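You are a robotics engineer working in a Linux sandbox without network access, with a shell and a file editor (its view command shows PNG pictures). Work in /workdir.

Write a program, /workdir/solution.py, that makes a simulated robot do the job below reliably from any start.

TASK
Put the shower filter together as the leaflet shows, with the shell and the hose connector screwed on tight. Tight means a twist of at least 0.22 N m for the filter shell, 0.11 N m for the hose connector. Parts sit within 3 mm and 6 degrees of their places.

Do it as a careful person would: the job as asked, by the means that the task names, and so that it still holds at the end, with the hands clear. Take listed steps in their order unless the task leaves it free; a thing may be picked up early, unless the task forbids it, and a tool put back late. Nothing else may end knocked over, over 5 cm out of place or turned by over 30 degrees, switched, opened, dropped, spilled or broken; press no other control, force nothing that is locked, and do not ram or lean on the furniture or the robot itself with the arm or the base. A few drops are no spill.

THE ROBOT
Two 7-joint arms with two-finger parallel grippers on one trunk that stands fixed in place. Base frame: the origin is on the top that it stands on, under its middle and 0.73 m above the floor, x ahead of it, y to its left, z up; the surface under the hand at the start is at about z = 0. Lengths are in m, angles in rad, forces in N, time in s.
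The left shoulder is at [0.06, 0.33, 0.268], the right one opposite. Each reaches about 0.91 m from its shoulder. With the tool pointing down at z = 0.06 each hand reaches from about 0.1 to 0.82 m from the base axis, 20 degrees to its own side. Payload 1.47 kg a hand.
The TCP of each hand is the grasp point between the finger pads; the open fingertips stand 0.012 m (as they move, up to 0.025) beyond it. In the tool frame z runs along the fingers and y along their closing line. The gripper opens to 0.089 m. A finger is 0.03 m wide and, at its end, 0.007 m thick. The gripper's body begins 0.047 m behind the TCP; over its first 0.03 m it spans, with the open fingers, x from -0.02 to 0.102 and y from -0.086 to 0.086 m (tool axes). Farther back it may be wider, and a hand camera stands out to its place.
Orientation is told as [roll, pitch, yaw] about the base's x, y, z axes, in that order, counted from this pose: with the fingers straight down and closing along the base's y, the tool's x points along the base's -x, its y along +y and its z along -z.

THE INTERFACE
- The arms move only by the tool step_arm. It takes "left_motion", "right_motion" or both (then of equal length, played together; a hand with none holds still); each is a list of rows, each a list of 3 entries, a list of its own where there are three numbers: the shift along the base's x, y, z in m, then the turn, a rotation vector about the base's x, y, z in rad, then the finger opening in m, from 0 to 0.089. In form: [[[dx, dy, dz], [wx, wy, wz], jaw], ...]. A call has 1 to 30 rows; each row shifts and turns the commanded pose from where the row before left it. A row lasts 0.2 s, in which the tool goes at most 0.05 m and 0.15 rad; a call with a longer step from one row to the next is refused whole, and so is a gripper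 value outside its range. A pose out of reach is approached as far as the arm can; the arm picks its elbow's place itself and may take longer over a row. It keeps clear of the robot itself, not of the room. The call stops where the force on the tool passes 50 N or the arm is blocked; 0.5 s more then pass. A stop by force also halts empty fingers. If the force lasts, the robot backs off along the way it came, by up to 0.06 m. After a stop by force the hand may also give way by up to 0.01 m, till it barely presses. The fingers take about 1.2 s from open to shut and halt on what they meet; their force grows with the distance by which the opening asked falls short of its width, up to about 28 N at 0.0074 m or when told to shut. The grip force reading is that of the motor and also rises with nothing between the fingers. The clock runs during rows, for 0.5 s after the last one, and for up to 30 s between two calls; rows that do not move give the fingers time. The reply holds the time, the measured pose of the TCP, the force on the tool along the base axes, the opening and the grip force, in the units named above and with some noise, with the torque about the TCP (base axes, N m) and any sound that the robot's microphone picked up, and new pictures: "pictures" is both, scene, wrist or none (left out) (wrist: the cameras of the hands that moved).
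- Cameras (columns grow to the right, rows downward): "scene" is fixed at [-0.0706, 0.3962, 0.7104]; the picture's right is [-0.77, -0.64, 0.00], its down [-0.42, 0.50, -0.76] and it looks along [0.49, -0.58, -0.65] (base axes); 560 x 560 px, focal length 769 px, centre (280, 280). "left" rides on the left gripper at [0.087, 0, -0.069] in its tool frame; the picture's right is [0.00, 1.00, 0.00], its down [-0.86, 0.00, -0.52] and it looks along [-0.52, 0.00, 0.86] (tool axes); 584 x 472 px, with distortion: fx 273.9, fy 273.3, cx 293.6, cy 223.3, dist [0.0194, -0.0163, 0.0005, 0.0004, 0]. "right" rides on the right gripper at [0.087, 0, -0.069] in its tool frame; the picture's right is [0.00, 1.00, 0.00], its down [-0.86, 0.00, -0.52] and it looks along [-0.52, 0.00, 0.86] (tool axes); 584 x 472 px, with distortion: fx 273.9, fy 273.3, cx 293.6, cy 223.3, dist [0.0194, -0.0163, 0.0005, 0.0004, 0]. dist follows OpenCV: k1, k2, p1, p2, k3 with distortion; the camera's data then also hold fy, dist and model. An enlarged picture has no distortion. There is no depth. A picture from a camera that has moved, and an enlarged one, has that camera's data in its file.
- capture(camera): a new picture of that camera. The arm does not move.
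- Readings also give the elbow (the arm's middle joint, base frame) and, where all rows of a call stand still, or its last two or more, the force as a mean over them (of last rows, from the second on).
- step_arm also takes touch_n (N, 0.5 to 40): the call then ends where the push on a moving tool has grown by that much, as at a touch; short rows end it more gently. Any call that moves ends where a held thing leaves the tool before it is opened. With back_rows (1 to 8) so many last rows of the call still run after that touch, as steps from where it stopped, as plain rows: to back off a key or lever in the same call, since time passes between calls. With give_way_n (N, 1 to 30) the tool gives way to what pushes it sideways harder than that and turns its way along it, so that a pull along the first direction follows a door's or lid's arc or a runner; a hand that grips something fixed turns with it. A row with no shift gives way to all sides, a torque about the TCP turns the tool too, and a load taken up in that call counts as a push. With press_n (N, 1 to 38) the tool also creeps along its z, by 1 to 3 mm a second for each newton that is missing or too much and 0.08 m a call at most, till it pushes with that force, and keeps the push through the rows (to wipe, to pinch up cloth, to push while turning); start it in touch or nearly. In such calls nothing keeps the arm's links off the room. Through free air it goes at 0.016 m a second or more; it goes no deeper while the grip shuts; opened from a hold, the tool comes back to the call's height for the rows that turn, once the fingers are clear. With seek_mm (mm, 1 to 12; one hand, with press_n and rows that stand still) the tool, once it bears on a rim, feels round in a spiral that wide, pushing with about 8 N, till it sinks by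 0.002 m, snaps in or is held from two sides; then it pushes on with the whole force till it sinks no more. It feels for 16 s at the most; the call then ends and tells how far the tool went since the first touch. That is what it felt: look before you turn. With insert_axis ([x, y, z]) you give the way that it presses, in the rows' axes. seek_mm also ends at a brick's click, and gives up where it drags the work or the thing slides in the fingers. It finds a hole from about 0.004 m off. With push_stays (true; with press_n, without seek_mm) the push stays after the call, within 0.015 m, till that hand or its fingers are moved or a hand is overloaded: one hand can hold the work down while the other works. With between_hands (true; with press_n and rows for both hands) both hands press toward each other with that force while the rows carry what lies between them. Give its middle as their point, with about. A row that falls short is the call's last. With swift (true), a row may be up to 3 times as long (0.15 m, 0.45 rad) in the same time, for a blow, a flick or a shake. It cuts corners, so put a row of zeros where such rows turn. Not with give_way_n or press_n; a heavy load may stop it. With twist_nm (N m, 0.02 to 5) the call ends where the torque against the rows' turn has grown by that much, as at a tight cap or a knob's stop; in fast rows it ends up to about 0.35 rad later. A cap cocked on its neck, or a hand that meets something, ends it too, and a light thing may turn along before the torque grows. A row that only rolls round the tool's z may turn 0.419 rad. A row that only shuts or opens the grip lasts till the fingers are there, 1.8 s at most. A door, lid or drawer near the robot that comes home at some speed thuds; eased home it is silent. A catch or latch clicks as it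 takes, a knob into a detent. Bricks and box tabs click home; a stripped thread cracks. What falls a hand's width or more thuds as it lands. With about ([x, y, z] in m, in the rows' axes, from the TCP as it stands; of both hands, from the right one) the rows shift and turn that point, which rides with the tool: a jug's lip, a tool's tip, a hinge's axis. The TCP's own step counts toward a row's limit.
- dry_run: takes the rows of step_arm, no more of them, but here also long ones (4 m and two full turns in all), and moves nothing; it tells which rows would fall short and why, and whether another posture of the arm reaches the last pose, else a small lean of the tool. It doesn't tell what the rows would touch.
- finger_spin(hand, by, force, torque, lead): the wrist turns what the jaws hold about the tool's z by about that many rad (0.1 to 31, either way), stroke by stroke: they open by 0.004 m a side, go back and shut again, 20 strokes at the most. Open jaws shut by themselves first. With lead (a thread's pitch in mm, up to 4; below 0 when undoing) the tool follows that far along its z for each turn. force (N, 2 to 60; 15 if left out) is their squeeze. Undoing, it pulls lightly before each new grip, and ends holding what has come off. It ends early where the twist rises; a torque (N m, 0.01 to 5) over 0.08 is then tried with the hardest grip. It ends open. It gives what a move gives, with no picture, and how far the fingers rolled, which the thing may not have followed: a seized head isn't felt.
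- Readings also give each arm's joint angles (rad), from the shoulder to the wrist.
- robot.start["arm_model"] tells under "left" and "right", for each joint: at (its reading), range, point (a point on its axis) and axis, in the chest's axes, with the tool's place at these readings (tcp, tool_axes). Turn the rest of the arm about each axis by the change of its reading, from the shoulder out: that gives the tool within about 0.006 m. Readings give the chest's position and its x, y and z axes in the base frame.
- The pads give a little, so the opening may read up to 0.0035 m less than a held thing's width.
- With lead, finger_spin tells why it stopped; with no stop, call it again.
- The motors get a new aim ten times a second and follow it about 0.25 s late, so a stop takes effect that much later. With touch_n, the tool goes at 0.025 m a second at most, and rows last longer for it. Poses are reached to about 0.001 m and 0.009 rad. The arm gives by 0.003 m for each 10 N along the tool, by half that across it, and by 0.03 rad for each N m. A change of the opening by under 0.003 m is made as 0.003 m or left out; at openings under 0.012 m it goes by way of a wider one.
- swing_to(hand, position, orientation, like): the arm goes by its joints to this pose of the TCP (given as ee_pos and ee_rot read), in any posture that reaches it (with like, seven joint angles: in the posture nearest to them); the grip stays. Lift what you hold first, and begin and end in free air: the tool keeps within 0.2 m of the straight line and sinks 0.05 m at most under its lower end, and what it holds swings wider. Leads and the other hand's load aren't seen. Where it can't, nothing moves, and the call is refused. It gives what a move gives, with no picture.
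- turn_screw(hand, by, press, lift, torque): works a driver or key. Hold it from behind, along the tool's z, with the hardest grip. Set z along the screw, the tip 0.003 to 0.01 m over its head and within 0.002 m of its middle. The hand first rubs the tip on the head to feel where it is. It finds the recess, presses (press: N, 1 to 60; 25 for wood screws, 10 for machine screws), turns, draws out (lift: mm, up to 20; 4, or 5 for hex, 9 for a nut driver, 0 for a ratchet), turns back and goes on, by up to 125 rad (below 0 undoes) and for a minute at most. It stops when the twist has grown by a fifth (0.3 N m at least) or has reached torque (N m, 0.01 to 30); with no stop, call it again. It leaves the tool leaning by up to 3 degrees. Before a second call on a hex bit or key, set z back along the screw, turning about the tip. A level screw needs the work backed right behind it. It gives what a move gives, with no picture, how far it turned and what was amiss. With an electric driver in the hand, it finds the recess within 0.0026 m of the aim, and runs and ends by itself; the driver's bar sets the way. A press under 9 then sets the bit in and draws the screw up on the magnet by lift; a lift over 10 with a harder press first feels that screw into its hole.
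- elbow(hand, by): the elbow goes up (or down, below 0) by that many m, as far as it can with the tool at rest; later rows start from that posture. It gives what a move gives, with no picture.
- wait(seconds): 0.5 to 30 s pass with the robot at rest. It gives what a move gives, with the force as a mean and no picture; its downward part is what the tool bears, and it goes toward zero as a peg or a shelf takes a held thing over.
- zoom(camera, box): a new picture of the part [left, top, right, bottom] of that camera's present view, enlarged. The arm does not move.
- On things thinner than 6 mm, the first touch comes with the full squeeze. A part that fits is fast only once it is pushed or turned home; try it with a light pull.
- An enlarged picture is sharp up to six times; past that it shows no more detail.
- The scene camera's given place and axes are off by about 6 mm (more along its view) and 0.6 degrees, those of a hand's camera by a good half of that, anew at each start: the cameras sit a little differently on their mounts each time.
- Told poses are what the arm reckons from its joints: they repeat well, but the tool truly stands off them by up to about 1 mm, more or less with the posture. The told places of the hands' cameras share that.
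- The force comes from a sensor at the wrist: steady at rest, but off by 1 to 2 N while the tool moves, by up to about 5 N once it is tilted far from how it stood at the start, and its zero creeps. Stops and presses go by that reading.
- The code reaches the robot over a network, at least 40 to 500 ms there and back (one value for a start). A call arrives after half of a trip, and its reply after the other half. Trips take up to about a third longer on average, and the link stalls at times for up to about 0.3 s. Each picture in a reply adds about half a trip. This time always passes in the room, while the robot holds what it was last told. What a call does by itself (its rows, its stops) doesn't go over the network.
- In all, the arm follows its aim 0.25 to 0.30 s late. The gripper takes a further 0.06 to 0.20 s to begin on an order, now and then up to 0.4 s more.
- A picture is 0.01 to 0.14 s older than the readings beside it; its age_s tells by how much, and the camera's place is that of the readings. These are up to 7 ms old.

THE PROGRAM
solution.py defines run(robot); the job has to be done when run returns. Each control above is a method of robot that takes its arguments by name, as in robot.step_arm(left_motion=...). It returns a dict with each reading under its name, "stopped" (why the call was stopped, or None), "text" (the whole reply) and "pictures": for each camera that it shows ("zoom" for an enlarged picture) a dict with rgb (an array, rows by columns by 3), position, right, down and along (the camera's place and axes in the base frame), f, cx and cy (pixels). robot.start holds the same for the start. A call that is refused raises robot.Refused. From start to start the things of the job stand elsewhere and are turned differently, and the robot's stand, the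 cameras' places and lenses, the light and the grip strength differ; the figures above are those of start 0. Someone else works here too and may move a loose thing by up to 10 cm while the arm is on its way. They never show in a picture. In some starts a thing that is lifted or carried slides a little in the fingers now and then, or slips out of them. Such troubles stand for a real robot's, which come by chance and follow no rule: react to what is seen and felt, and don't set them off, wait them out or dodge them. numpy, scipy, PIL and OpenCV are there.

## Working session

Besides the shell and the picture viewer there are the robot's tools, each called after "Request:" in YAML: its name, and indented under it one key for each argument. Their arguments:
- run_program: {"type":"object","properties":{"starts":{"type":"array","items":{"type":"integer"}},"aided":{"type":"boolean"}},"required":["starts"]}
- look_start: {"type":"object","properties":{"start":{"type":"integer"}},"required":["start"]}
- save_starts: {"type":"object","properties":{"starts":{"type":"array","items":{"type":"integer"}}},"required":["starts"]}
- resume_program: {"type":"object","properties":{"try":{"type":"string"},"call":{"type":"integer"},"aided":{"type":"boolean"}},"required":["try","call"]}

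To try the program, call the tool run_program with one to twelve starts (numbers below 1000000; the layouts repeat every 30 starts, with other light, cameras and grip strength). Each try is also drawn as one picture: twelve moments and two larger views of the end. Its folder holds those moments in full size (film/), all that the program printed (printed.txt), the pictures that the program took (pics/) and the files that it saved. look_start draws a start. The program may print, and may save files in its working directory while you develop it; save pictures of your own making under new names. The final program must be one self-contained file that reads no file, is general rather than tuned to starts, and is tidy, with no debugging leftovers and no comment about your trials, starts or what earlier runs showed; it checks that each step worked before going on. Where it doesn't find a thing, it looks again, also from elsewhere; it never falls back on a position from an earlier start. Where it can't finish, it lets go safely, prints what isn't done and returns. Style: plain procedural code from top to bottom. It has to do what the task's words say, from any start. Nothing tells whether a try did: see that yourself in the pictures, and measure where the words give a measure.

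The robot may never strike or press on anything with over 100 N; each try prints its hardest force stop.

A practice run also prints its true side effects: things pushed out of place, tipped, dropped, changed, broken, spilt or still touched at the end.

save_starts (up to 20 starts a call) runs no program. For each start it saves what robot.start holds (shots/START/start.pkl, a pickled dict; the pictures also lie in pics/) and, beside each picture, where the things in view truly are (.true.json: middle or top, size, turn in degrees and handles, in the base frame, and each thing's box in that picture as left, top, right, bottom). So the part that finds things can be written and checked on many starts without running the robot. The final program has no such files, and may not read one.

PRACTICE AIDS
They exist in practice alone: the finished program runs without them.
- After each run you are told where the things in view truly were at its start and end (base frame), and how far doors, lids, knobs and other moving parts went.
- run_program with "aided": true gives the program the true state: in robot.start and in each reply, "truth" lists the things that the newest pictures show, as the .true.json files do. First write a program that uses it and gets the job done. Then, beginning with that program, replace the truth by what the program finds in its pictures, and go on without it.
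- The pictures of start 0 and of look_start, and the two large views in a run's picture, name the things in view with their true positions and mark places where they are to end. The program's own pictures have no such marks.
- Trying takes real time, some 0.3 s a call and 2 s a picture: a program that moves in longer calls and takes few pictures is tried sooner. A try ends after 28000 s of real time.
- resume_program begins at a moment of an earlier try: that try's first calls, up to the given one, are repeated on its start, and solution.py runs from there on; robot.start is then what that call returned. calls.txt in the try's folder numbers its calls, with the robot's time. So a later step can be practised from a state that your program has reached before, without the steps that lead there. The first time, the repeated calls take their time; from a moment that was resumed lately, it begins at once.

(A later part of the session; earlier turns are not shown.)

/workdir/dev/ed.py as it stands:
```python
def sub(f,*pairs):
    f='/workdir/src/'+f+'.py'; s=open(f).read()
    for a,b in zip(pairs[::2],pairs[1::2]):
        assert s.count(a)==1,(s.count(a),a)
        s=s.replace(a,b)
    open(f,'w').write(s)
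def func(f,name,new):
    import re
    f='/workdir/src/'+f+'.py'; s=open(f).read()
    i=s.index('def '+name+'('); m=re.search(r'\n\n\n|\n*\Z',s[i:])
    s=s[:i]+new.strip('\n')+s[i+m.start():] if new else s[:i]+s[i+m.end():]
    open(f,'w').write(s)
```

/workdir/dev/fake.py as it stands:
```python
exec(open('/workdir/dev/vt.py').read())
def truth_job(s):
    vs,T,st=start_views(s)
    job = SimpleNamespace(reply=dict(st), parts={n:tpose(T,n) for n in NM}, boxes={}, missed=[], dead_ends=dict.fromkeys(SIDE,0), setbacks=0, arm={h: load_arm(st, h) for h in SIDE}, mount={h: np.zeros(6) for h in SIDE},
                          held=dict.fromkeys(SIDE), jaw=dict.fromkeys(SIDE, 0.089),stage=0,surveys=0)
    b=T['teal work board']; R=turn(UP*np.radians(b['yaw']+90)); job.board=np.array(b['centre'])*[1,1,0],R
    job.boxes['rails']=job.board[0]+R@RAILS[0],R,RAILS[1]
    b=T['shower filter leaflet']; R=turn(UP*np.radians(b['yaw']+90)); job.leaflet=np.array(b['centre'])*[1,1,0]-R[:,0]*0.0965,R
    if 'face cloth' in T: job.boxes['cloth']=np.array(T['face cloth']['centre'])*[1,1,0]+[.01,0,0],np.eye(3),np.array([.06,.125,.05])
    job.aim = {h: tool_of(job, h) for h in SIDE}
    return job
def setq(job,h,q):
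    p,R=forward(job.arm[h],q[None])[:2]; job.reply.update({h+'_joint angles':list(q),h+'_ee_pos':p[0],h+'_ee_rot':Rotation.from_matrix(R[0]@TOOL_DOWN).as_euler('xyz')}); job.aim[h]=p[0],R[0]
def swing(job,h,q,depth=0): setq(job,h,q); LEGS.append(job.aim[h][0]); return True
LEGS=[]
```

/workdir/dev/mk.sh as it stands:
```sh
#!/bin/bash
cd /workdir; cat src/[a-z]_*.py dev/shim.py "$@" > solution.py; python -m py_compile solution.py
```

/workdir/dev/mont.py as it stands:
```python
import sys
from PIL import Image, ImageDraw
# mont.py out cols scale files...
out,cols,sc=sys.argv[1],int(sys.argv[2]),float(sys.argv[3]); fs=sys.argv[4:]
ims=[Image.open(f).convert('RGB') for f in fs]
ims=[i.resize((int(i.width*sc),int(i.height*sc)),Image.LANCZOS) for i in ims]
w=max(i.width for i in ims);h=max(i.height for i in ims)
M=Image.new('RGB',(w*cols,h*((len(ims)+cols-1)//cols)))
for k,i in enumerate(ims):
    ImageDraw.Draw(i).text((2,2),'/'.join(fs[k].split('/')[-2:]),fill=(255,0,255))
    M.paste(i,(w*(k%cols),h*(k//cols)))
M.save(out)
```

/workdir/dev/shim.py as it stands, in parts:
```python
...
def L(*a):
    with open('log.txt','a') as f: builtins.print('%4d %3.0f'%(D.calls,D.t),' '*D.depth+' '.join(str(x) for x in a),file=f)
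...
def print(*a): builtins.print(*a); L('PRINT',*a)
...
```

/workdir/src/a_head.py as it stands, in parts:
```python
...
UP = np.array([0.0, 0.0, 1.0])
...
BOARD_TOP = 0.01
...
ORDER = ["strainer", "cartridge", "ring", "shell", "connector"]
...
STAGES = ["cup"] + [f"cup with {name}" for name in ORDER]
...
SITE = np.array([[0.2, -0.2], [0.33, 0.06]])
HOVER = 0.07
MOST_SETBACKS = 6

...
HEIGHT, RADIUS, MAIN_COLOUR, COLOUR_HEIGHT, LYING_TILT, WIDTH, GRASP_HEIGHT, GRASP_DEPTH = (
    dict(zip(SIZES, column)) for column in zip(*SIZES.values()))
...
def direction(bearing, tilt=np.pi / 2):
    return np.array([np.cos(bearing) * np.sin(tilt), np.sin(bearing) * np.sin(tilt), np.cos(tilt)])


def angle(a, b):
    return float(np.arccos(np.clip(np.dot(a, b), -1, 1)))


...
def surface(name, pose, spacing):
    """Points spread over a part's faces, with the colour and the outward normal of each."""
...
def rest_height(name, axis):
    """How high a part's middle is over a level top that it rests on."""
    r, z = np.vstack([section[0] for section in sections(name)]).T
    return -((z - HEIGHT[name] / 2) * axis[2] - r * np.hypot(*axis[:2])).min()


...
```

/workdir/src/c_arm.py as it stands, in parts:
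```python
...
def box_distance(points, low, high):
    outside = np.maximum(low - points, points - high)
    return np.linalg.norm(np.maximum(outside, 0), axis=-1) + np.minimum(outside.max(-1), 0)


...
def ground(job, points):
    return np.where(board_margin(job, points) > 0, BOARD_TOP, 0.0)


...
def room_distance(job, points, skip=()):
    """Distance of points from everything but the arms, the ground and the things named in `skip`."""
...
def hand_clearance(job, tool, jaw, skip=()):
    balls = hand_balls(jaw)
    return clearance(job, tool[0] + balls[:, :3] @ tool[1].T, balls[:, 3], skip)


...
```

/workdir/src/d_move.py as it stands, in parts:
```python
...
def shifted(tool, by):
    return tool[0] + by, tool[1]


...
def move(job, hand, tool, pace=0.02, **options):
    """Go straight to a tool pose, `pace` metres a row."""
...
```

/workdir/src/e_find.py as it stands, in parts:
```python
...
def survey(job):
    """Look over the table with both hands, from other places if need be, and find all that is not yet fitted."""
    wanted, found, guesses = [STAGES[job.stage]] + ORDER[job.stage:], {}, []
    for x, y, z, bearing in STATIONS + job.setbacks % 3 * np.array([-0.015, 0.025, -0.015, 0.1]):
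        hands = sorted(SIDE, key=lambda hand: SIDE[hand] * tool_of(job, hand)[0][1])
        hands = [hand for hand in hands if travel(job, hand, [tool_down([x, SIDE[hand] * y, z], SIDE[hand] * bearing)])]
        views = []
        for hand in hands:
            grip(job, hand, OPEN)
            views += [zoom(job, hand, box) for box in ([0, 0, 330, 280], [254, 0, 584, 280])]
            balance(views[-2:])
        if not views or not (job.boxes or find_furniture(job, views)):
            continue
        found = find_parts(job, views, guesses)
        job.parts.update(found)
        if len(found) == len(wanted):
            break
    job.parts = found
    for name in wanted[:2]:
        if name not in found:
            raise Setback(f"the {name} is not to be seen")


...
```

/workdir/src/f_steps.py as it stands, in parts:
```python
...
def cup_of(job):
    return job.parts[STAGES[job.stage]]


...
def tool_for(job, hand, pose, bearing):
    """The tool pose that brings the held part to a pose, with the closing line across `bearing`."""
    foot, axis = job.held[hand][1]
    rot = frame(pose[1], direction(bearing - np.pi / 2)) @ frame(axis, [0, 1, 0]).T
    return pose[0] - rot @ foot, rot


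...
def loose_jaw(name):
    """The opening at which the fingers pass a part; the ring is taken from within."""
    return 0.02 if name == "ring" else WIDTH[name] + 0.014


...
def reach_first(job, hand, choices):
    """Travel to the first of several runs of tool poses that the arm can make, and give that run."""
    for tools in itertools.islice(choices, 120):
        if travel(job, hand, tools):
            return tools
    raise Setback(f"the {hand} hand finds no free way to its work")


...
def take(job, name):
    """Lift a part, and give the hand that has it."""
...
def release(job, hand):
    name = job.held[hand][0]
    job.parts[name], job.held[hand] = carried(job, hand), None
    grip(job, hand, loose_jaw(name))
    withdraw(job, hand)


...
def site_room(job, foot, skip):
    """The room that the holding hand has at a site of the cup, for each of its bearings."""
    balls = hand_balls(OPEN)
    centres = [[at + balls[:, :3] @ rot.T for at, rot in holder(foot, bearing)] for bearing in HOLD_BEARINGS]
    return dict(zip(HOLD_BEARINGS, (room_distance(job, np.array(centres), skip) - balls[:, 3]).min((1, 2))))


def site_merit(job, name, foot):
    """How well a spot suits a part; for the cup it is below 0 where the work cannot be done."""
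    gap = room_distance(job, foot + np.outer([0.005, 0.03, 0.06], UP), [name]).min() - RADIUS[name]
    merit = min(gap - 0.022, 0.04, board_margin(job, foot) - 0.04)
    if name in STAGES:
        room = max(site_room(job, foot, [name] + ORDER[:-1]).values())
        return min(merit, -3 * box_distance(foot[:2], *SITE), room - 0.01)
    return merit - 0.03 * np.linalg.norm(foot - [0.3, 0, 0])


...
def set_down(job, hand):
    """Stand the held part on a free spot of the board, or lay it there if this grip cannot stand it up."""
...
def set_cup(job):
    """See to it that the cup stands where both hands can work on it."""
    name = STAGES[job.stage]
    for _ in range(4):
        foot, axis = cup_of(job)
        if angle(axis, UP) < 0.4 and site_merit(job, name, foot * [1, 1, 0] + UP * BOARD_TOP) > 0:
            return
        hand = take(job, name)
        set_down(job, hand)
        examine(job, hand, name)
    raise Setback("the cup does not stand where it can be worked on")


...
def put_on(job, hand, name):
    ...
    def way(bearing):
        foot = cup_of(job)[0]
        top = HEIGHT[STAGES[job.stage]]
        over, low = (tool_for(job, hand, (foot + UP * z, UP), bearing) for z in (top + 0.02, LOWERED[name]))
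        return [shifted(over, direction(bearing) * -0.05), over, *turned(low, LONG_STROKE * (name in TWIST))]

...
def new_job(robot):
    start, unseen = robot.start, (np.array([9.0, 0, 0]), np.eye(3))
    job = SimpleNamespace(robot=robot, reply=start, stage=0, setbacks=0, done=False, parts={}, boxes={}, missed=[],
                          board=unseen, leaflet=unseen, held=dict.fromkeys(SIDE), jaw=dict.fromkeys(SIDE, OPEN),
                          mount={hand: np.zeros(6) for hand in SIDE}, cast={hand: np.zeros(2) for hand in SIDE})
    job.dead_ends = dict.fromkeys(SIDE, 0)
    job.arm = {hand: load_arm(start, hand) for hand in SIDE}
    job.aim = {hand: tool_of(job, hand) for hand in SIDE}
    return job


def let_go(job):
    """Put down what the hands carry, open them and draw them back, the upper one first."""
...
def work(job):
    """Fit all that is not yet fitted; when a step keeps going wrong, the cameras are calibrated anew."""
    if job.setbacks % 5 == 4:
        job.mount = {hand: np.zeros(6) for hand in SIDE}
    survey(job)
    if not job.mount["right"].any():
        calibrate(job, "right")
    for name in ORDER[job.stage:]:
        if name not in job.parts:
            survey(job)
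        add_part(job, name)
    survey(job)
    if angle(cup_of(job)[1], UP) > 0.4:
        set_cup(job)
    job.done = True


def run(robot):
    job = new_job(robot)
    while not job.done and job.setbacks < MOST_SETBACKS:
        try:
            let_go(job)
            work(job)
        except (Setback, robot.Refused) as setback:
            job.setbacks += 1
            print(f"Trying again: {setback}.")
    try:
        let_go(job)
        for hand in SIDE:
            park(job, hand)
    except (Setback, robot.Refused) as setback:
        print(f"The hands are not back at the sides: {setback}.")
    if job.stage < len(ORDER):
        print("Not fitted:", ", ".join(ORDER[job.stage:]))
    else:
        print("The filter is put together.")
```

```bash
cd /workdir && cat > /tmp/e1.py <<'EOF'
exec(open('dev/ed.py').read())
sub('f_steps','''    name = STAGES[job.stage]
    for _ in range(4):
        foot, axis = cup_of(job)
        if angle(axis, UP) < 0.4 and site_merit(job, name, foot * [1, 1, 0] + UP * BOARD_TOP) > 0:''','''    name, least = STAGES[job.stage], -0.005 if job.stage else 0.003
    for _ in range(4):
        foot, axis = cup_of(job)
        if angle(axis, UP) < 0.4 and site_merit(job, name, foot * [1, 1, 0] + UP * BOARD_TOP) > least:''',
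'''    return merit - 0.03 * np.linalg.norm(foot - [0.3, 0, 0])
''','''    if name != ORDER[job.stage]:
        merit = min(merit, box_distance((foot - cup_of(job)[0])[:2], *HOLD_LANE))
    return merit - 0.03 * np.linalg.norm(foot - [0.3, 0, 0])
''',
'''    foot = cup_of(job)[0]
    rooms = site_room(job, foot, STAGES + [name])
''','''    """Take the cup in the left hand, first putting the loose connector aside if it is in the way."""
    foot = cup_of(job)[0]
    if name == "shell" and "connector" in job.parts and max(site_room(job, foot, STAGES + [name]).values()) <= 0:
        set_down(job, take(job, "connector"))
    rooms = site_room(job, foot, STAGES + [name])
''',
'''    while not job.done and job.setbacks < MOST_SETBACKS:
        try:
            let_go(job)
            work(job)
        except (Setback, robot.Refused) as setback:
            job.setbacks += 1
            print(f"Trying again: {setback}.")
''','''    for _ in range(MOST_SETBACKS):
        try:
            let_go(job)
            work(job)
            break
        except (Setback, robot.Refused) as setback:
            job.setbacks += 1
            print(f"Trying again: {setback}.")
''','''    job.done = True
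''','',' done=False,','')
sub('a_head','HOVER = 0.07','HOLD_LANE = np.array([[-0.11, 0.0], [0.11, 0.25]])\nHOVER = 0.07','MOST_SETBACKS = 6','MOST_SETBACKS = 16')
sub('e_find','''    job.parts = found
    for name in wanted[:2]:
''','''    job.parts = found
    if wanted[0] not in found and job.stage:
        job.stage -= 1  # the part fitted last may have come off
    for name in wanted[:2]:
''')
EOF
python /tmp/e1.py; cat > /tmp/t5.py <<'EOF'
exec(open('dev/fake.py').read())
out=[]
for s in range(30):
    job=truth_job(s)
    grid = itertools.product(np.arange(-0.09, 0.1, 0.015), np.arange(-0.2, 0.21, 0.02), [BOARD_TOP])
    out.append((round(1000*site_merit(job,'cup',cup_of(job)[0]*[1,1,0]+UP*0.01)),round(1000*max(site_merit(job,'cup',x) for x in job.board[0] + np.array(list(grid)) @ job.board[1].T))))
print(out)
EOF
python /tmp/t5.py
cat > dev/tip.py <<'EOF'
# practice state: each part is first laid on its side somewhere, to exercise the pick-up of lying parts
_add_part=add_part; TIPPED=set()
def tip(job,name):
    if name in TIPPED: return
    rng=np.random.default_rng(int(abs(job.board[0][0])*1e6)+len(TIPPED)); hand=take(job,name); TIPPED.add(name)
    def ways():
        for _ in range(3000):
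            spot=np.array([rng.uniform(0.18,0.45),rng.uniform(-0.3,0.25),0]); spot[2]=ground(job,spot)
            b=rng.uniform(0,6.3); axis=direction(b,0 if name=='ring' else rng.choice([-1.15,1.15]))
            pose=spot+UP*(rest_height(name,axis)+0.012)-axis*HEIGHT[name]/2,axis; tool=tool_for(job,hand,pose,b)
            if room_distance(job,surface(name,pose,0.01)[0]).min()>0.015 and hand_clearance(job,tool,loose_jaw(name))>0.008: yield [shifted(tool,UP*0.05),tool]
    _,tool=reach_first(job,hand,ways()); move(job,hand,tool,0.005,touch_n=3); release(job,hand)
    L('STATE tipped',name); survey(job)
def add_part(job,name):
    tip(job,'cup'); tip(job,name); _add_part(job,name)
EOF
dev/mk.sh dev/tip.py
```

```text
[(-137, 40), (6, 26), (-403, 40), (17, 19), (24, 40), (-18, 20), (32, 40), (12, 40), (27, 40), (27, 40), (8, 40), (-81, 40), (-382, 28), (40, 40), (-87, 21), (-691, 17), (-141, 40), (-745, 35), (32, 40), (-8, 40), (30, 40), (-259, 40), (-310, 40), (40, 40), (-4, 40), (5, 40), (-700, 40), (-4, 15), (-234, 40), (-285, 15)]
```

Request:
run_program:
  starts: [100,101,102,103]
  aided: true

```text
start 100: the program ran to its end; ended at 2485 s after 1361 calls; force stops 0; side effects: none; picture: runs/051_start100/film.png
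truly, at the start (base frame, m): filter cup middle [0.281, -0.043, 0.038], turned 111.0 degrees; strainer middle [0.28, 0.229, 0.035], turned 81.0 degrees; pleated cartridge middle [0.443, 0.196, 0.039], turned -101.0 degrees; sealing ring middle [0.269, -0.132, 0.02], turned -89.0 degrees; filter shell middle [0.399, -0.103, 0.045], turned -117.0 degrees; hose connector middle [0.386, 0.052, 0.028], turned 65.0 degrees; shower filter leaflet middle [0.596, -0.022, 0.133], turned -90.0 degrees; teal work board middle [0.322, -0.006, 0.009], turned -89.0 degrees
truly, at the end (base frame, m): filter cup middle [0.12, -0.104, 0.029], turned -124.0 degrees; strainer middle [0.102, -0.093, 0.028], turned -123.0 degrees; pleated cartridge middle [0.093, -0.086, 0.029], turned -123.0 degrees; sealing ring middle [0.099, -0.091, 0.03], turned -127.0 degrees; filter shell middle [0.29, 0.113, 0.045], turned -128.0 degrees; hose connector middle [0.386, 0.052, 0.028], turned 65.0 degrees; face cloth middle [0.462, 0.543, 0.018], its own corners [[0.52, 0.545, 0.003], [0.496, 0.441, 0.018], [0.442, 0.421, 0.029], [0.519, 0.659, 0.003]], 29% lying open
Trying again: the strainer cannot be set straight on the cup.
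Trying again: the strainer cannot be set straight on the cup.
Trying again: the shell is not where it was seen.
Trying again: the shell is not where it was seen.
Trying again: the shell is not where it was seen.
Trying again: the shell is not where it was seen.
Trying again: the shell is not where it was seen.
Trying again: the cup with ring is not where it was seen.
Trying again: the cup with ring is not to be seen.
Trying again: the cup with cartridge is not to be seen.
Trying again: the cartridge is not to be seen.
Trying again: the cartridge is not to be seen.
Trying again: the cartridge is not to be seen.
Trying again: the cartridge is not to be seen.
Trying again: the cartridge is not to be seen.
Trying again: the cartridge is not to be seen.
Not fitted: cartridge, ring, shell, connector

start 101: the program ran to its end; ended at 975 s after 518 calls; force stops 0; side effects: none; picture: runs/051_start101/film.png
truly, at the start (base frame, m): filter cup middle [0.277, 0.087, 0.038], turned -154.0 degrees; strainer middle [0.158, 0.183, 0.035], turned 135.0 degrees; pleated cartridge middle [0.379, 0.207, 0.039], turned 151.0 degrees; sealing ring middle [0.204, -0.077, 0.02], turned -91.0 degrees; filter shell middle [0.329, -0.158, 0.045], turned 87.0 degrees; hose connector middle [0.332, -0.086, 0.028], turned 37.0 degrees; shower filter leaflet middle [0.538, 0.001, 0.133], turned -89.0 degrees; teal work board middle [0.262, 0.046, 0.009], turned -91.0 degrees
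truly, at the end (base frame, m): filter cup middle [0.333, -0.017, 0.04], turned 124.0 degrees; strainer middle [0.178, 0.232, 0.035], turned 174.0 degrees; pleated cartridge middle [0.326, 0.248, 0.039], turned 148.0 degrees; sealing ring middle [0.204, -0.077, 0.02], turned -91.0 degrees; filter shell middle [0.329, -0.158, 0.045], turned 87.0 degrees; hose connector middle [0.332, -0.086, 0.028], turned 37.0 degrees; face cloth middle [0.412, 0.543, 0.018], its own corners [[0.47, 0.545, 0.003], [0.446, 0.441, 0.018], [0.392, 0.421, 0.029], [0.469, 0.659, 0.003]], 29% lying open
Trying again: the cup is not where it was seen.
Trying again: the cup is not where it was seen.
Trying again: the cup is not where it was seen.
Trying again: the cup is not where it was seen.
Trying again: the cup is not where it was seen.
Trying again: the cup is not where it was seen.
Trying again: the cup is not where it was seen.
Trying again: the cup is not where it was seen.
Trying again: the cup is not where it was seen.
Trying again: the cup is not where it was seen.
Trying again: the cup is not where it was seen.
Trying again: the cup is not where it was seen.
Trying again: the cup is not where it was seen.
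Trying again: the cup is not where it was seen.
Trying again: the cup is not where it was seen.
Trying again: the cup is not where it was seen.
Not fitted: strainer, cartridge, ring, shell, connector

start 102: the program ran to its end; ended at 1773 s after 860 calls; force stops 0; side effects: none; picture: runs/051_start102/film.png
truly, at the start (base frame, m): filter cup middle [0.375, -0.32, 0.028], turned 33.0 degrees; pleated cartridge middle [0.444, 0.075, 0.039], turned -97.0 degrees; sealing ring middle [0.257, -0.169, 0.02], turned -91.0 degrees; filter shell middle [0.365, -0.188, 0.045], turned -43.0 degrees; hose connector middle [0.363, -0.037, 0.028], turned -168.0 degrees; shower filter leaflet middle [0.59, -0.05, 0.133], turned -90.0 degrees; teal work board middle [0.314, -0.045, 0.009], turned -91.0 degrees
truly, at the end (base frame, m): filter cup middle [0.301, 0.047, 0.038], turned -40.0 degrees; pleated cartridge middle [0.3, 0.047, 0.071], turned 104.0 degrees; sealing ring middle [0.301, 0.046, 0.053], turned -95.0 degrees; filter shell middle [0.301, 0.047, 0.09], turned -170.0 degrees; hose connector middle [0.424, -0.314, 0.013], turned 134.0 degrees; face cloth middle [0.462, 0.493, 0.018], its own corners [[0.52, 0.495, 0.003], [0.496, 0.391, 0.018], [0.442, 0.371, 0.029], [0.519, 0.609, 0.003]], 29% lying open
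Trying again: the fingers did not close on the strainer.
Trying again: the right arm was stopped on its way (stopped (right hand): the held thing left the tool; the commanded pose is now the measured one).
Trying again: the fingers did not close on the cup.
Trying again: the fingers did not close on the cup.
Trying again: the cup is not where it was seen.
Trying again: the fingers did not close on the cup.
Trying again: the cup is not in the hand as it should be.
Trying again: the right arm was stopped on its way (stopped (right hand): the held thing left the tool; the commanded pose is now the measured one).
Trying again: the right arm was stopped on its way (stopped (right hand): the held thing left the tool; the commanded pose is now the measured one).
Trying again: the right arm was stopped on its way (stopped (right hand): the held thing left the tool; the commanded pose is now the measured one).
Trying again: the fingers met something on their way to the shell.
Trying again: the fingers met something on their way to the shell.
Trying again: the shell is not where it was seen.
Trying again: the fingers met something on their way to the shell.
Trying again: the shell is not to be seen.
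The shell is tightened with 0.45 N m.
Trying again: the right arm was stopped on its way (stopped (right hand): the held thing left the tool; the commanded pose is now the measured one).
Not fitted: connector

start 103: the program ran to its end; ended at 1709 s after 964 calls; force stops 0; side effects: none; picture: runs/051_start103/film.png
truly, at the start (base frame, m): filter cup middle [0.29, 0.002, 0.038], turned 46.0 degrees; strainer middle [0.245, 0.184, 0.035], turned -159.0 degrees; pleated cartridge middle [0.451, -0.106, 0.039], turned 10.0 degrees; sealing ring middle [0.265, -0.125, 0.02], turned -90.0 degrees; filter shell middle [0.351, -0.203, 0.045], turned -151.0 degrees; hose connector middle [0.429, -0.004, 0.028], turned 36.0 degrees; teal work board middle [0.32, 0.0, 0.009], turned -90.0 degrees; shower filter leaflet middle [0.599, -0.009, 0.133], turned -90.0 degrees
truly, at the end (base frame, m): filter cup middle [0.238, 0.04, 0.038], turned 4.0 degrees; strainer middle [0.237, 0.04, 0.059], turned 25.0 degrees; pleated cartridge middle [0.237, 0.04, 0.071], turned 93.0 degrees; sealing ring middle [0.238, 0.04, 0.053], turned -86.0 degrees; filter shell middle [0.238, 0.04, 0.09], turned 98.0 degrees; hose connector middle [0.238, 0.04, 0.13], turned -11.0 degrees; face cloth middle [0.462, 0.543, 0.018], its own corners [[0.52, 0.545, 0.003], [0.496, 0.441, 0.018], [0.442, 0.421, 0.029], [0.519, 0.659, 0.003]], 29% lying open
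Trying again: the right arm was stopped on its way (stopped (right hand): the held thing left the tool; the commanded pose is now the measured one).
Trying again: the cup is not where it was seen.
Trying again: the cup is not where it was seen.
Trying again: the right arm was stopped on its way (stopped (right hand): the held thing left the tool; the commanded pose is now the measured one).
Trying again: the shell is not where it was seen.
The shell is tightened with 0.40 N m.
Trying again: the right arm was stopped on its way (stopped (right hand): the held thing left the tool; the commanded pose is now the measured one).
Trying again: the connector is not where it was seen.
Trying again: the connector did not come up with the hand.
Trying again: the right arm was stopped on its way (stopped (right hand): the held thing left the tool; the commanded pose is now the measured one).
Trying again: the connector is not in the hand as it should be.
Trying again: the left arm was stopped on its way (stopped (left hand): the held thing left the tool; the commanded pose is now the measured one).
Trying again: the right arm was stopped on its way (stopped (right hand): the held thing left the tool; the commanded pose is now the measured one).
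The connector is tightened with 0.22 N m.
The filter is put together.
```

```bash
cd /workdir && cat > dev/ev <<'EOF'
#!/bin/bash
# ev run from to: the events only
W=${W:-150} /workdir/dev/lg "$@" | grep -v "travel\|\.swing [rl].*[^l]$\|examine\|find_parts\|CAST\|let_go\|survey\|REFUSED" | grep -v "\.step_ [rl] \[" | grep "${G:-.}"
EOF
chmod +x dev/ev; G="cup\|PRINT\|STATE\|set_down" dev/ev 051_start101 25 150 | grep -v "^ *[0-9]* *[0-9]* *\.s"
```

```text
 25 51 take cup
 28 56 SEE cup 0.81 1 [276.7 86.4 10.0] tilt 0.0 err[-0.3 -0.6 0.0] t0
 33 67 HELD cup 0.70 [277.0 86.7 60.4] tilt 0.3 err[-0.1 -0.4 0.4] t0 d[-0.4 -0.4 -0.3] was [276.7 87.1 60.1] tilt 0.1 err[-0.3 0.1 0.1] t0
 43 82 STATE tipped cup
 55 97 FOUND cup [326.6 -19.4 16.0] tilt 16.3 err[-2.0 -8.9 2.9] t68
 130 213 STATE tipped strainer
 140 224 FOUND cup [323.4 -15.5 18.4] tilt 22.9 err[-3.2 -7.3 4.2] t68
 140 224 take cup
 144 247 SEE cup 0.07 1 [322.0 -40.2 10.0] tilt 0.0 err[-11.0 -23.2 -2.0] t68
 147 251 SEE cup 0.14 2 [352.2 11.3 40.0] tilt 87.5 err[3.2 5.3 1.2] t68
 147 251 PRINT Trying again: the cup is not where it was seen.
```

```bash
cd /workdir && ls runs/051_start101/v01[4-9]*.jpg | tr '\n' ' '; python dev/mont.py /tmp/a.png 3 0.9 runs/051_start101/v0147*cup.jpg $(ls runs/051_start101/v0140*.jpg | sed -n '1p;4p') $(ls runs/051_start101/v01[6-9]*cup.jpg | sed -n '2p;5p')
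```

```text
runs/051_start101/v0140_24_survey.jpg runs/051_start101/v0140_25_survey.jpg runs/051_start101/v0140_26_survey.jpg runs/051_start101/v0140_27_survey.jpg runs/051_start101/v0144_28_cup.jpg runs/051_start101/v0147_29_cup.jpg runs/051_start101/v0147_30_cup.jpg runs/051_start101/v0159_31_survey.jpg runs/051_start101/v0159_32_survey.jpg runs/051_start101/v0159_33_survey.jpg runs/051_start101/v0159_34_survey.jpg runs/051_start101/v0163_35_cup.jpg runs/051_start101/v0166_36_cup.jpg runs/051_start101/v0166_37_cup.jpg runs/051_start101/v0178_38_survey.jpg runs/051_start101/v0178_39_survey.jpg runs/051_start101/v0178_40_survey.jpg runs/051_start101/v0178_41_survey.jpg runs/051_start101/v0182_42_cup.jpg runs/051_start101/v0185_43_cup.jpg runs/051_start101/v0185_44_cup.jpg runs/051_start101/v0197_45_survey.jpg runs/051_start101/v0197_46_survey.jpg runs/051_start101/v0197_47_survey.jpg runs/051_start101/v0197_48_survey.jpg 
```

View /tmp/a.png

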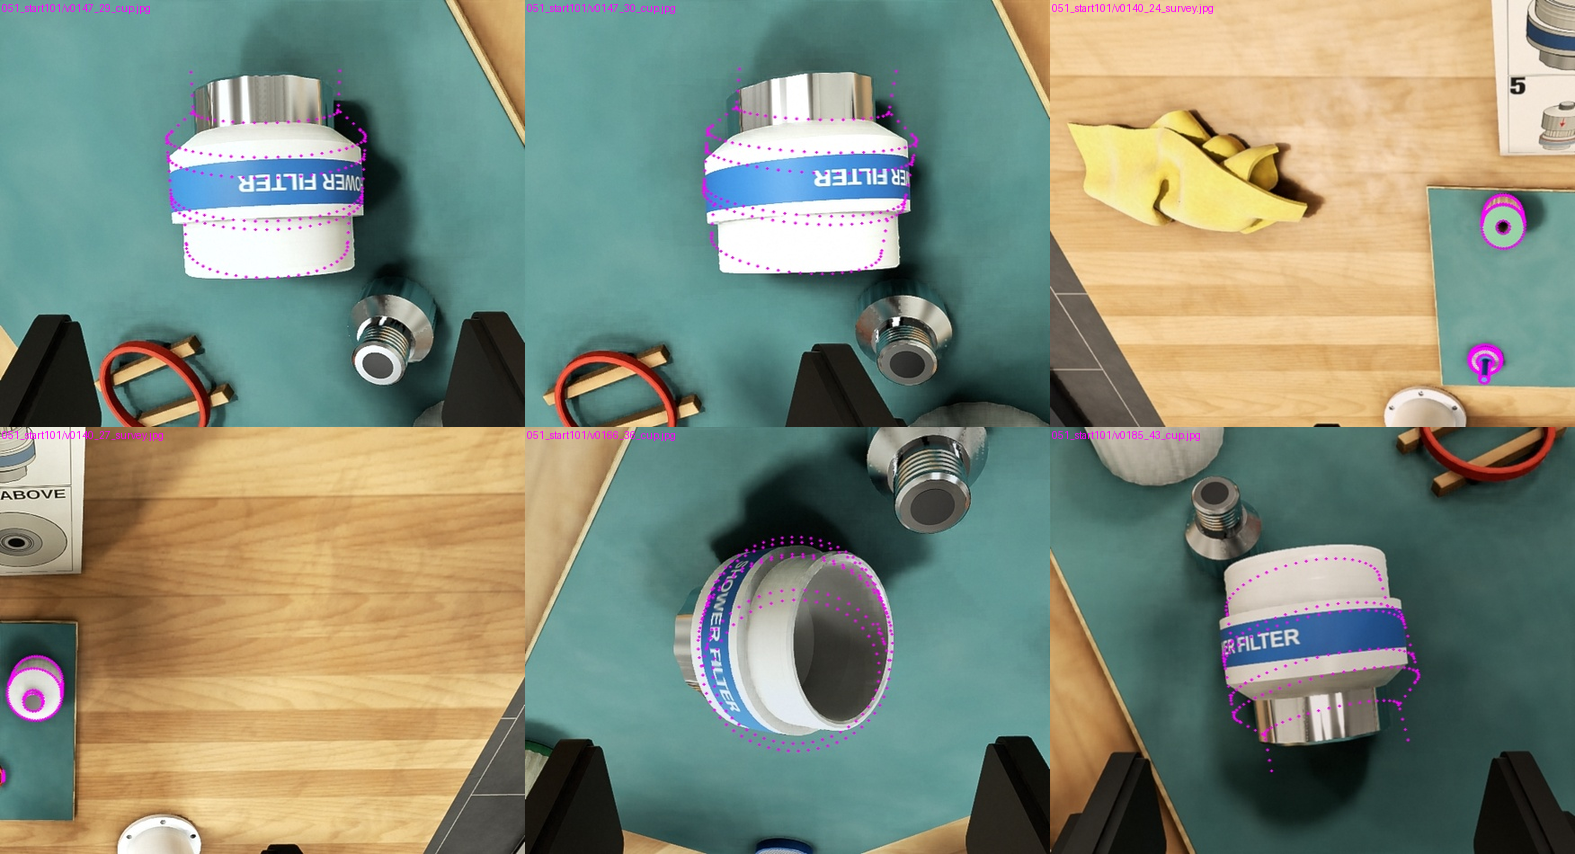

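```bash
cd /workdir && python - <<'EOF'
import pickle,glob,collections
C=collections.defaultdict(set)
for f in glob.glob('runs/0[345]*/v*survey.pkl'):
    for k,x in pickle.load(open(f,'rb'))['truth'].items():
        if x.get('tilt',0)>3: C[k].add((round(x['tilt']),f.split('/')[1]))
for k,v in C.items(): print(k,sorted(t for t,_ in v))
EOF
G="PRINT\|STATE\|set_down\|take\|put_on\|HELD\|SEE \(shell\|strainer\) 0... 2\|FOUND shell" W=110 dev/ev 051_start100 40 760 | grep -v "^ *[0-9]* *[0-9]* *\.s"
```

```text
filter cup [18, 18, 68, 68, 68, 68, 69, 90, 90]
strainer [24, 90]
pleated cartridge [88, 90, 90, 90, 180]
sealing ring [18, 21, 21, 22, 22, 23, 90]
filter shell [90, 90, 133, 133, 133, 180]
hose connector [109, 109, 109, 109, 109, 109, 109]
 46 89 FOUND shell [399.4 -104.2 10.3] tilt 0.5 err[0.8 -1.2 -0.2] t0
 46 89 take strainer
 68 142 HELD strainer 0.54 [281.5 227.8 59.7] tilt 0.4 err[1.4 0.0 -0.3] t0 d[-0.7 -0.4 0.5] was [280.8 228.2 
 73 154 STATE tipped strainer
 81 164 FOUND shell [399.2 -104.2 10.2] tilt 0.4 err[0.5 -1.2 -0.3] t0
 81 164 take strainer
 91 200 HELD strainer 0.60 [218.1 -296.9 49.7] tilt 0.7 err[-0.7 0.2 -0.3] t0 d[-1.1 0.3 0.5] was [219.1 -296.
 91 200 put_on right strainer
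 98 209 HELD strainer 0.68 [230.1 -41.6 92.4] tilt 0.4 err[-0.7 0.4 -0.6] t0 d[-0.9 0.1 0.3] was [231.0 -41.6 
 99 209 PRINT Trying again: the strainer cannot be set straight on the cup.
 102 217 set_down right
 114 238 FOUND shell [399.4 -104.1 10.3] tilt 0.5 err[0.7 -1.2 -0.3] t0
 114 238 take strainer
 124 272 HELD strainer 0.62 [290.4 92.0 59.9] tilt 0.5 err[-0.5 -0.2 -0.1] t0 d[-0.7 -0.1 0.4] was [291.1 91.7
 124 272 put_on right strainer
 129 278 HELD strainer 0.66 [231.9 -28.0 93.8] tilt 0.4 err[0.1 0.0 -0.2] t0 d[-0.8 0.2 0.3] was [232.8 -28.0 
 130 278 PRINT Trying again: the strainer cannot be set straight on the cup.
 133 285 set_down right
 145 305 FOUND shell [399.2 -103.8 10.3] tilt 0.5 err[0.3 -1.0 -0.2] t0
 145 305 take cup
 158 344 HELD cup 0.41 [247.8 -44.1 70.6] tilt 49.4 err[-2.0 -0.3 -1.2] t69 d[-18.4 1.5 0.0] was [264.0 -40.7 
 158 344 set_down left
 163 357 take strainer
 172 371 HELD strainer 0.65 [289.5 92.4 61.0] tilt 0.8 err[-0.2 -0.3 0.0] t0 d[-0.7 0.2 -0.1] was [290.3 92.6 
 172 371 put_on left strainer
 177 376 HELD strainer 0.68 [201.0 -9.7 85.7] tilt 0.6 err[-0.9 0.5 -0.3] t0 d[-0.7 0.1 -0.1] was [201.7 -9.6 
 191 404 SEE strainer 0.61 2 [253.3 -10.2 34.9] tilt 0.2 err[0.3 -0.1 0.9] t0
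 197 417 take cartridge
 207 436 HELD cartridge 0.58 [441.4 194.8 60.0] tilt 0.5 err[-0.5 -0.9 0.0] t0 d[-0.6 0.3 -0.2] was [441.6 195
 215 453 STATE tipped cartridge
 224 466 FOUND shell [399.7 -103.9 10.2] tilt 0.4 err[0.9 -0.9 -0.3] t0
 224 466 take cartridge
 239 507 HELD cartridge 0.59 [221.3 -268.9 79.6] tilt 87.6 err[0.6 1.0 -0.2] t89 d[-0.6 0.1 -1.4] was [221.5 -
 239 507 set_down right
 258 537 take cartridge
 267 554 HELD cartridge 0.55 [305.6 112.4 59.7] tilt 0.8 err[0.5 1.0 -0.4] t0 d[-1.2 -0.4 0.5] was [305.1 111.
 267 554 put_on right cartridge
 269 556 HELD cartridge 0.51 [254.2 40.4 104.2] tilt 1.6 err[0.2 1.6 -0.8] t0 d[-2.3 -0.1 0.6] was [254.1 38.1
 287 590 take ring
 299 605 HELD ring 0.65 [269.2 -131.0 66.5] tilt 1.4 err[1.2 0.9 -0.5] t0 d[-0.9 -0.6 0.2] was [268.6 -131.9 6
 309 625 STATE tipped ring
 317 635 FOUND shell [399.3 -104.1 10.2] tilt 0.4 err[0.5 -1.0 -0.3] t0
 317 635 take ring
 329 666 HELD ring 0.73 [201.1 215.1 59.8] tilt 1.6 err[-1.8 0.2 -1.2] t0 d[-1.0 -0.2 0.3] was [202.2 214.9 60
 329 666 put_on left ring
 332 672 HELD ring 0.78 [202.0 -10.9 119.7] tilt 1.6 err[-1.9 0.1 -1.3] t0 d[-0.7 -0.0 0.3] was [202.8 -11.0 1
 368 738 take shell
 376 753 HELD shell 0.67 [398.8 -102.9 59.8] tilt 0.2 err[-0.1 0.2 -0.7] t0 d[-0.6 0.6 0.2] was [399.4 -102.3 
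 387 770 STATE tipped shell
 391 778 FOUND shell [196.4 -317.3 31.0] tilt 91.5 err[-35.3 -26.9 0.1] t133
 391 778 take shell
 625 1084 SEE shell 0.07 2 [222.4 -327.5 29.0] tilt 89.6 err[-27.5 -36.0 -0.8] t133
 625 1084 PRINT Trying again: the shell is not where it was seen.
 638 1101 FOUND shell [198.3 -298.8 29.2] tilt 78.1 err[8.4 -2.9 6.3] t133
 638 1101 take shell
 645 1131 SEE shell 0.18 2 [201.0 -290.8 31.6] tilt 92.7 err[2.3 -3.9 -0.1] t133
 645 1131 PRINT Trying again: the shell is not where it was seen.
 657 1148 FOUND shell [212.9 -316.3 11.9] tilt 23.5 err[9.6 0.1 13.5] t133
 657 1148 take shell
 664 1173 SEE shell 0.17 2 [206.8 -314.3 9.5] tilt 25.7 err[4.7 0.9 10.6] t133
 664 1173 PRINT Trying again: the shell is not where it was seen.
 676 1187 FOUND shell [198.0 -299.3 29.1] tilt 77.2 err[8.3 -2.9 6.7] t133
 676 1187 take shell
 683 1217 SEE shell 0.18 2 [197.6 -290.7 29.9] tilt 91.7 err[0.6 -2.8 -1.1] t133
 683 1217 PRINT Trying again: the shell is not where it was seen.
 695 1232 FOUND shell [205.6 -319.4 30.3] tilt 90.6 err[-31.7 -31.3 -0.1] t133
 708 1270 take shell
```

```bash
cd /workdir && W=130 dev/lg 051_start100 391 412 | cut -c1-150; echo ...; W=130 dev/lg 051_start100 391 625 | grep REFUSED | cut -d' ' -f4- | sort | uniq -c; W=170 dev/ev 051_start100 695 760 | grep -v "FOUND conn"
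```

```text
 391 778 find_parts
 391 778 find_parts -> cpu 9.8
 391 778 CAST [-0.01 0.01]
 391 778 FOUND cup with ring [254.0 -10.5 10.1] tilt 0.4 err[1.2 -1.5 0.1] t0
 391 778 FOUND shell [196.4 -317.3 31.0] tilt 91.5 err[-35.3 -26.9 0.1] t133
 391 778 FOUND connector [387.6 50.8 10.2] tilt 0.7 err[1.4 -1.4 -0.3] t0
 391 778 add_part shell
 391 778 take shell
 392 791 .swing l [331.0 519.5 330.3] [-2.54] F[0.2 -0.2 -0.3] M[0.04 0.04 0.01] w88.8 g0 stops so far: 1
 393 792 .step_ r [217.7 -304.0 78.8] [0.00 1.15 -1.73] F[0.2 -0.4 -0.2] M[0.12 0.10 -0.01] w72.7 g0 stops so far: 1
 394 794 .swing r [218.3 -304.1 119.7] [0.00 1.15 -1.73] F[0.4 -0.1 0.5] M[0.03 0.12 0.00] w72.7 g0 stops so far: 1
 395 794 REFUSED swing_to it found no way there; nothing moved
 396 795 .swing r [251.7 -289.2 112.7] [0.16 1.11 -1.70] F[1.0 0.1 0.5] M[0.01 0.17 0.09] w72.7 g0 stops so far: 1
 397 795 REFUSED swing_to it found no way there; nothing moved
 398 795 REFUSED swing_to it found no way there; nothing moved
 399 797 .swing r [259.1 -285.5 113.7] [0.21 1.11 -1.67] F[0.5 -0.2 0.3] M[0.06 0.12 0.03] w72.7 g0 stops so far: 1
 400 797 REFUSED swing_to it found no way there; nothing moved
 401 799 .swing r [255.3 -287.0 120.4] [0.21 1.11 -1.67] F[0.4 0.3 0.2] M[0.05 0.10 -0.01] w72.7 g0 stops so far: 1
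 402 800 .swing r [315.0 -286.6 120.4] [0.35 1.25 -1.48] F[0.6 -0.5 -0.3] M[0.13 0.12 0.05] w72.7 g0 stops so far: 1
 403 802 .swing r [298.0 -301.6 119.8] [0.49 1.15 -1.41] F[0.5 0.0 -0.2] M[0.11 0.12 0.04] w72.7 g0 stops so far: 1
 404 802 REFUSED swing_to it found no way there; nothing moved
 405 803 .swing r [233.0 -372.5 122.0] [0.18 1.17 -1.90] F[1.2 0.1 0.0] M[0.09 0.14 0.10] w72.7 g0 stops so far: 1
 406 803 REFUSED swing_to it found no way there; nothing moved
 407 805 .swing r [190.7 -394.4 122.5] [0.08 1.17 -2.06] F[0.4 0.1 0.0] M[0.10 0.10 0.02] w72.7 g0 stops so far: 1
 408 805 REFUSED swing_to it found no way there; nothing moved
 409 805 REFUSED swing_to it found no way there; nothing moved
 409 805 travel -> False cpu 1.7
 410 805 REFUSED swing_to it found no way there; nothing moved
 411 805 REFUSED swing_to it found no way there; nothing moved
 412 808 .swing r [171.5 -403.0 105.4] [0.00 1.17 -2.15] F[0.5 0.1 0.9] M[0.00 0.17 0.02] w72.7 g0 stops so far: 1
...
    105 REFUSED swing_to it found no way there; nothing moved
 695 1232 FOUND cup with ring [253.6 -10.3 10.3] tilt 0.8 err[0.8 -1.1 0.3] t0
 695 1232 FOUND shell [205.6 -319.4 30.3] tilt 90.6 err[-31.7 -31.3 -0.1] t133
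 695 1232 calibrate right
 698 1255 SEE cup with ring 0.74 1 [253.4 -9.3 10.0] tilt 0.0 err[0.4 -0.3 0.0] t0
 700 1258 SEE cup with ring 0.74 1 [253.1 -7.8 10.0] tilt 0.0 err[0.1 1.2 0.0] t0
 702 1261 SEE cup with ring 0.76 1 [253.5 -8.1 10.0] tilt 0.0 err[0.5 0.9 0.0] t0
 704 1264 SEE cup with ring 0.73 1 [252.5 -9.3 10.0] tilt 0.0 err[-0.5 -0.3 0.0] t0
 706 1267 SEE cup with ring 0.74 1 [252.8 -9.7 10.0] tilt 0.0 err[-0.2 -0.7 0.0] t0
 708 1270 SEE cup with ring 0.71 1 [253.0 -9.2 10.0] tilt 0.0 err[0.0 -0.2 0.0] t0
 708 1270 MOUNT [1.6 -0.6 2.1 -0.8 -5.1 1.0]
 708 1270 add_part shell
 708 1270 take shell
```

```bash
cd /workdir && grep -n "PRINT Try" runs/051_start100/log.txt | sed -n 7,9p; grep -n "thud" runs/051_start100/log.txt | cut -c1-220; python - <<'EOF'
import pickle,glob
last=None
for f in sorted(glob.glob('runs/051_start100/v*.pkl')):
    x=pickle.load(open(f,'rb'))['truth']['filter cup']; k=(round(x['centre'][0],2),round(x['centre'][1],2),round(x['tilt']))
    if k!=last: print(f,k)
    last=k
EOF
```

```text
1486: 988 1604 PRINT Trying again: the shell is not where it was seen.
1606:1062 1740 PRINT Trying again: the cup with ring is not where it was seen.
1664:1103 1826 PRINT Trying again: the cup with ring is not to be seen.
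runs/051_start100/v0012_1_survey.pkl (0.28, -0.04, 0)
runs/051_start100/v0046_15_survey.pkl (0.27, -0.04, 68)
runs/051_start100/v0158_56_held_cup.pkl (0.27, -0.04, 69)
runs/051_start100/v0163_57_cup.pkl (0.25, -0.01, 0)
runs/051_start100/v1062_176_cup_with_ring.pkl (0.12, -0.1, 90)
```

```bash
cd /workdir && W=140 dev/lg 051_start100 988 1062 | grep -v "travel\|REFUSED" | sed 's/stops so far.*//; s/M\[.*//'| head -70; python dev/mont.py /tmp/a.png 4 0.7 $(ls runs/051_start100/v100*survey.jpg runs/051_start100/v099*survey.jpg | head -4) runs/051_start100/v0645*shell.jpg runs/051_start100/v0391*.jpg
```

```text
 988 1604 .step_ r [201.1 -326.0 103.0] [0.00 -0.37 -2.20] F[0.0 0.4 -0.4] 
 988 1604 SEE shell 0.09 2 [238.0 -319.2 29.3] tilt 89.2 err[-13.4 -2.6 -0.2] t133
 988 1604 PRINT Trying again: the shell is not where it was seen.
 988 1604 let_go
 989 1606 .step_ l [330.2 520.0 329.6] [-2.55] F[0.7 -1.1 -0.8] 
 990 1608 .step_ l [330.2 520.0 329.6] [-2.55] F[0.7 -1.0 -0.7] 
 991 1608 .step_ r [201.0 -326.0 103.1] [0.00 -0.37 -2.20] F[0.4 0.4 -0.3] 
 992 1610 .step_ r [201.0 -326.0 103.1] [0.00 -0.37 -2.20] F[0.2 0.5 -0.4] 
 992 1610 survey
 993 1612 .swing r [559.6 -137.8 337.0] [0.32 -1.03 0.41] F[1.4 -0.2 -0.5] 
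 994 1615 .swing r [379.8 -250.3 389.8] [2.94] F[0.6 0.3 -0.1] 
 995 1617 .swing l [380.0 249.1 390.4] [-2.94] F[1.0 -1.3 -0.2] 
 996 1618 .step_ r [380.1 -250.2 389.8] [2.94] F[0.4 0.4 -0.1] 
 999 1620 .step_ l [380.2 250.2 390.2] [-2.94] F[1.0 -1.1 -0.2] 
1001 1620 find_parts
1001 1620 find_parts -> cpu 15.7
1001 1620 CAST [-0.03 0.05] [-0.01 0.02]
1001 1620 FOUND cup with ring [252.4 -9.1 10.7] tilt 1.9 err[0.3 0.1 0.7] t0
1001 1620 FOUND shell [237.9 -370.2 10.2] tilt 20.0 err[9.2 4.2 12.6] t133
1001 1620 FOUND connector [386.9 50.3 10.4] tilt 1.5 err[0.8 -2.1 -0.1] t0
1001 1620 add_part shell
1001 1620 take shell
1002 1638 .swing l [329.8 520.2 329.6] [-2.54] F[0.8 -0.9 -0.3] 
1003 1640 .step_ r [380.1 -250.3 389.7] [2.94] F[0.2 0.4 -0.2] 
1004 1642 .swing r [275.3 -359.0 117.9] [0.17 -0.30 2.92] F[0.2 0.2 0.0] 
1005 1642 SEE shell 0.15 1 [234.6 -383.0 0.0] tilt 0.0 err[-5.4 -12.0 4.5] t133
1006 1644 .step_ r [264.8 -417.0 147.6] [0.17 -0.30 2.92] F[0.4 0.4 -0.1] 
1008 1646 .step_ r [275.4 -358.1 117.2] [0.17 -0.31 2.92] F[0.4 -0.1 -0.3] 
1008 1646 SEE shell 0.27 2 [237.9 -384.1 10.0] tilt 20.2 err[9.8 -13.5 12.4] t133
1009 1648 .swing r [277.2 -385.8 117.3] [0.09 -0.34 2.84] F[0.0 0.3 -0.3] 
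1010 1652 .step_ r touch=4 [253.7 -383.5 51.5] [0.09 -0.34 2.84] F[0.4 -0.1 -0.2] 
1011 1654 .step_ r [253.9 -384.1 52.9] [0.09 -0.34 2.84] F[0.5 1.6 3.3] 
1012 1656 .step_ r [253.3 -384.0 101.6] [0.09 -0.34 2.84] F[0.5 0.3 -0.9] 
1013 1656 HELD shell 0.31 [219.8 -377.6 65.6] tilt 41.7 err[11.5 -1.1 12.4] t133 d[-20.0 -1.0 -0.4] was [237.3 -384.1 58.7] tilt 20.2 err[18
1013 1656 set_down right
1014 1661 .swing r [291.1 110.6 109.3] [-0.01 0.38 2.61] F[0.6 0.1 -0.7] 
1015 1665 .step_ r touch=2.5 [291.3 110.6 77.3] [-0.01 0.38 2.61] F[0.5 0.7 -0.4] 
1016 1666 .step_ r [291.2 110.5 77.2] [-0.01 0.38 2.61] F[0.5 0.5 -0.2] 
1017 1668 .step_ r [278.1 117.6 125.5] [-0.02 0.38 2.61] F[0.2 -0.1 -0.3] 
1018 1668 SEE shell 0.67 1 [287.3 113.7 30.3] tilt 0.3 err[0.1 -0.3 19.8] t180
1019 1670 .step_ r [247.9 65.4 144.5] [-0.02 0.38 2.61] F[0.7 0.3 0.1] 
1021 1672 .step_ r [278.7 118.1 125.0] [-0.01 0.38 2.61] F[0.5 -0.1 0.0] 
1021 1672 SEE shell 0.67 2 [287.5 113.8 31.0] tilt 0.2 err[0.4 -0.3 20.5] t180
1021 1672 take shell
1022 1675 .swing r [477.0 -240.8 245.2] [0.18 0.15 2.54] F[0.5 0.2 -0.1] 
1023 1678 .swing r [329.9 -519.7 329.4] [2.54] F[0.3 0.4 -0.6] 
1023 1678 calibrate left
1024 1681 .swing l [413.6 250.0 291.8] [-2.19] F[0.9 -1.0 -0.6] 
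1025 1683 .swing l [252.1 -9.2 250.8] [-1.84] F[1.0 -1.4 -0.4] 
1026 1683 SEE cup with ring 0.76 1 [253.4 -8.7 10.0] tilt 0.0 err[0.4 0.3 0.0] t0
1027 1686 .swing l [313.0 -48.8 160.5] [-2.74] F[0.5 -1.2 -0.3] 
1028 1686 SEE cup with ring 0.74 1 [253.2 -8.4 10.0] tilt 0.0 err[0.2 0.6 -0.0] t0
1029 1689 .swing l [255.9 49.2 170.6] [2.54] F[0.1 -0.8 -0.7] 
1030 1689 SEE cup with ring 0.73 1 [253.5 -10.1 10.0] tilt 0.0 err[0.5 -1.1 -0.0] t0
1031 1692 .swing l [251.8 -39.2 151.1] [1.54] F[0.7 -1.0 -0.5] 
1032 1692 SEE cup with ring 0.75 1 [253.1 -9.3 10.0] tilt 0.0 err[0.1 -0.3 0.0] t0
1033 1695 .swing l [235.0 27.0 211.0] [-0.01 0.00 0.44] F[0.7 -1.0 -0.2] 
1034 1695 SEE cup with ring 0.70 1 [252.2 -9.7 10.0] tilt 0.0 err[-0.8 -0.7 0.0] t0
1035 1698 .swing l [262.0 -48.2 150.5] [0.24] F[1.0 -0.9 -0.3] 
1036 1698 SEE cup with ring 0.75 1 [252.5 -8.6 10.0] tilt 0.0 err[-0.5 0.4 0.0] t0
1036 1698 MOUNT [0.1 -0.3 2.8 -0.6 -0.5 -3.3]
1037 1701 .step_ l [262.0 -47.8 150.8] [0.24] F[1.0 -0.8 -0.4] 
1038 1703 .swing l [286.8 112.4 145.6] [0.11] F[0.8 -0.7 -0.3] 
1039 1703 SEE shell 0.64 1 [287.7 113.4 30.7] tilt 0.1 err[0.8 -0.6 20.2] t180
1040 1705 .step_ l [280.6 172.3 165.6] [0.11] F[0.9 -1.4 -0.5] 
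1042 1708 .step_ l [287.2 114.1 145.9] [0.11] F[0.7 -1.2 -0.2] 
1042 1708 SEE shell 0.67 2 [287.7 113.3 31.0] tilt 0.1 err[0.8 -0.7 20.5] t180
1043 1708 SEE cup with ring 0.73 1 [252.6 -8.9 10.0] tilt 0.0 err[-0.4 0.1 -0.0] t0
1043 1708 SEE connector 0.55 1 [385.6 51.9 10.0] tilt 0.0 err[-0.4 -0.1 -0.5] t0
1044 1711 .swing l [287.9 113.4 145.7] [0.22] F[0.9 -0.9 -0.8] ls: cannot access 'runs/051_start100/v099*survey.jpg': No such file or directory
```

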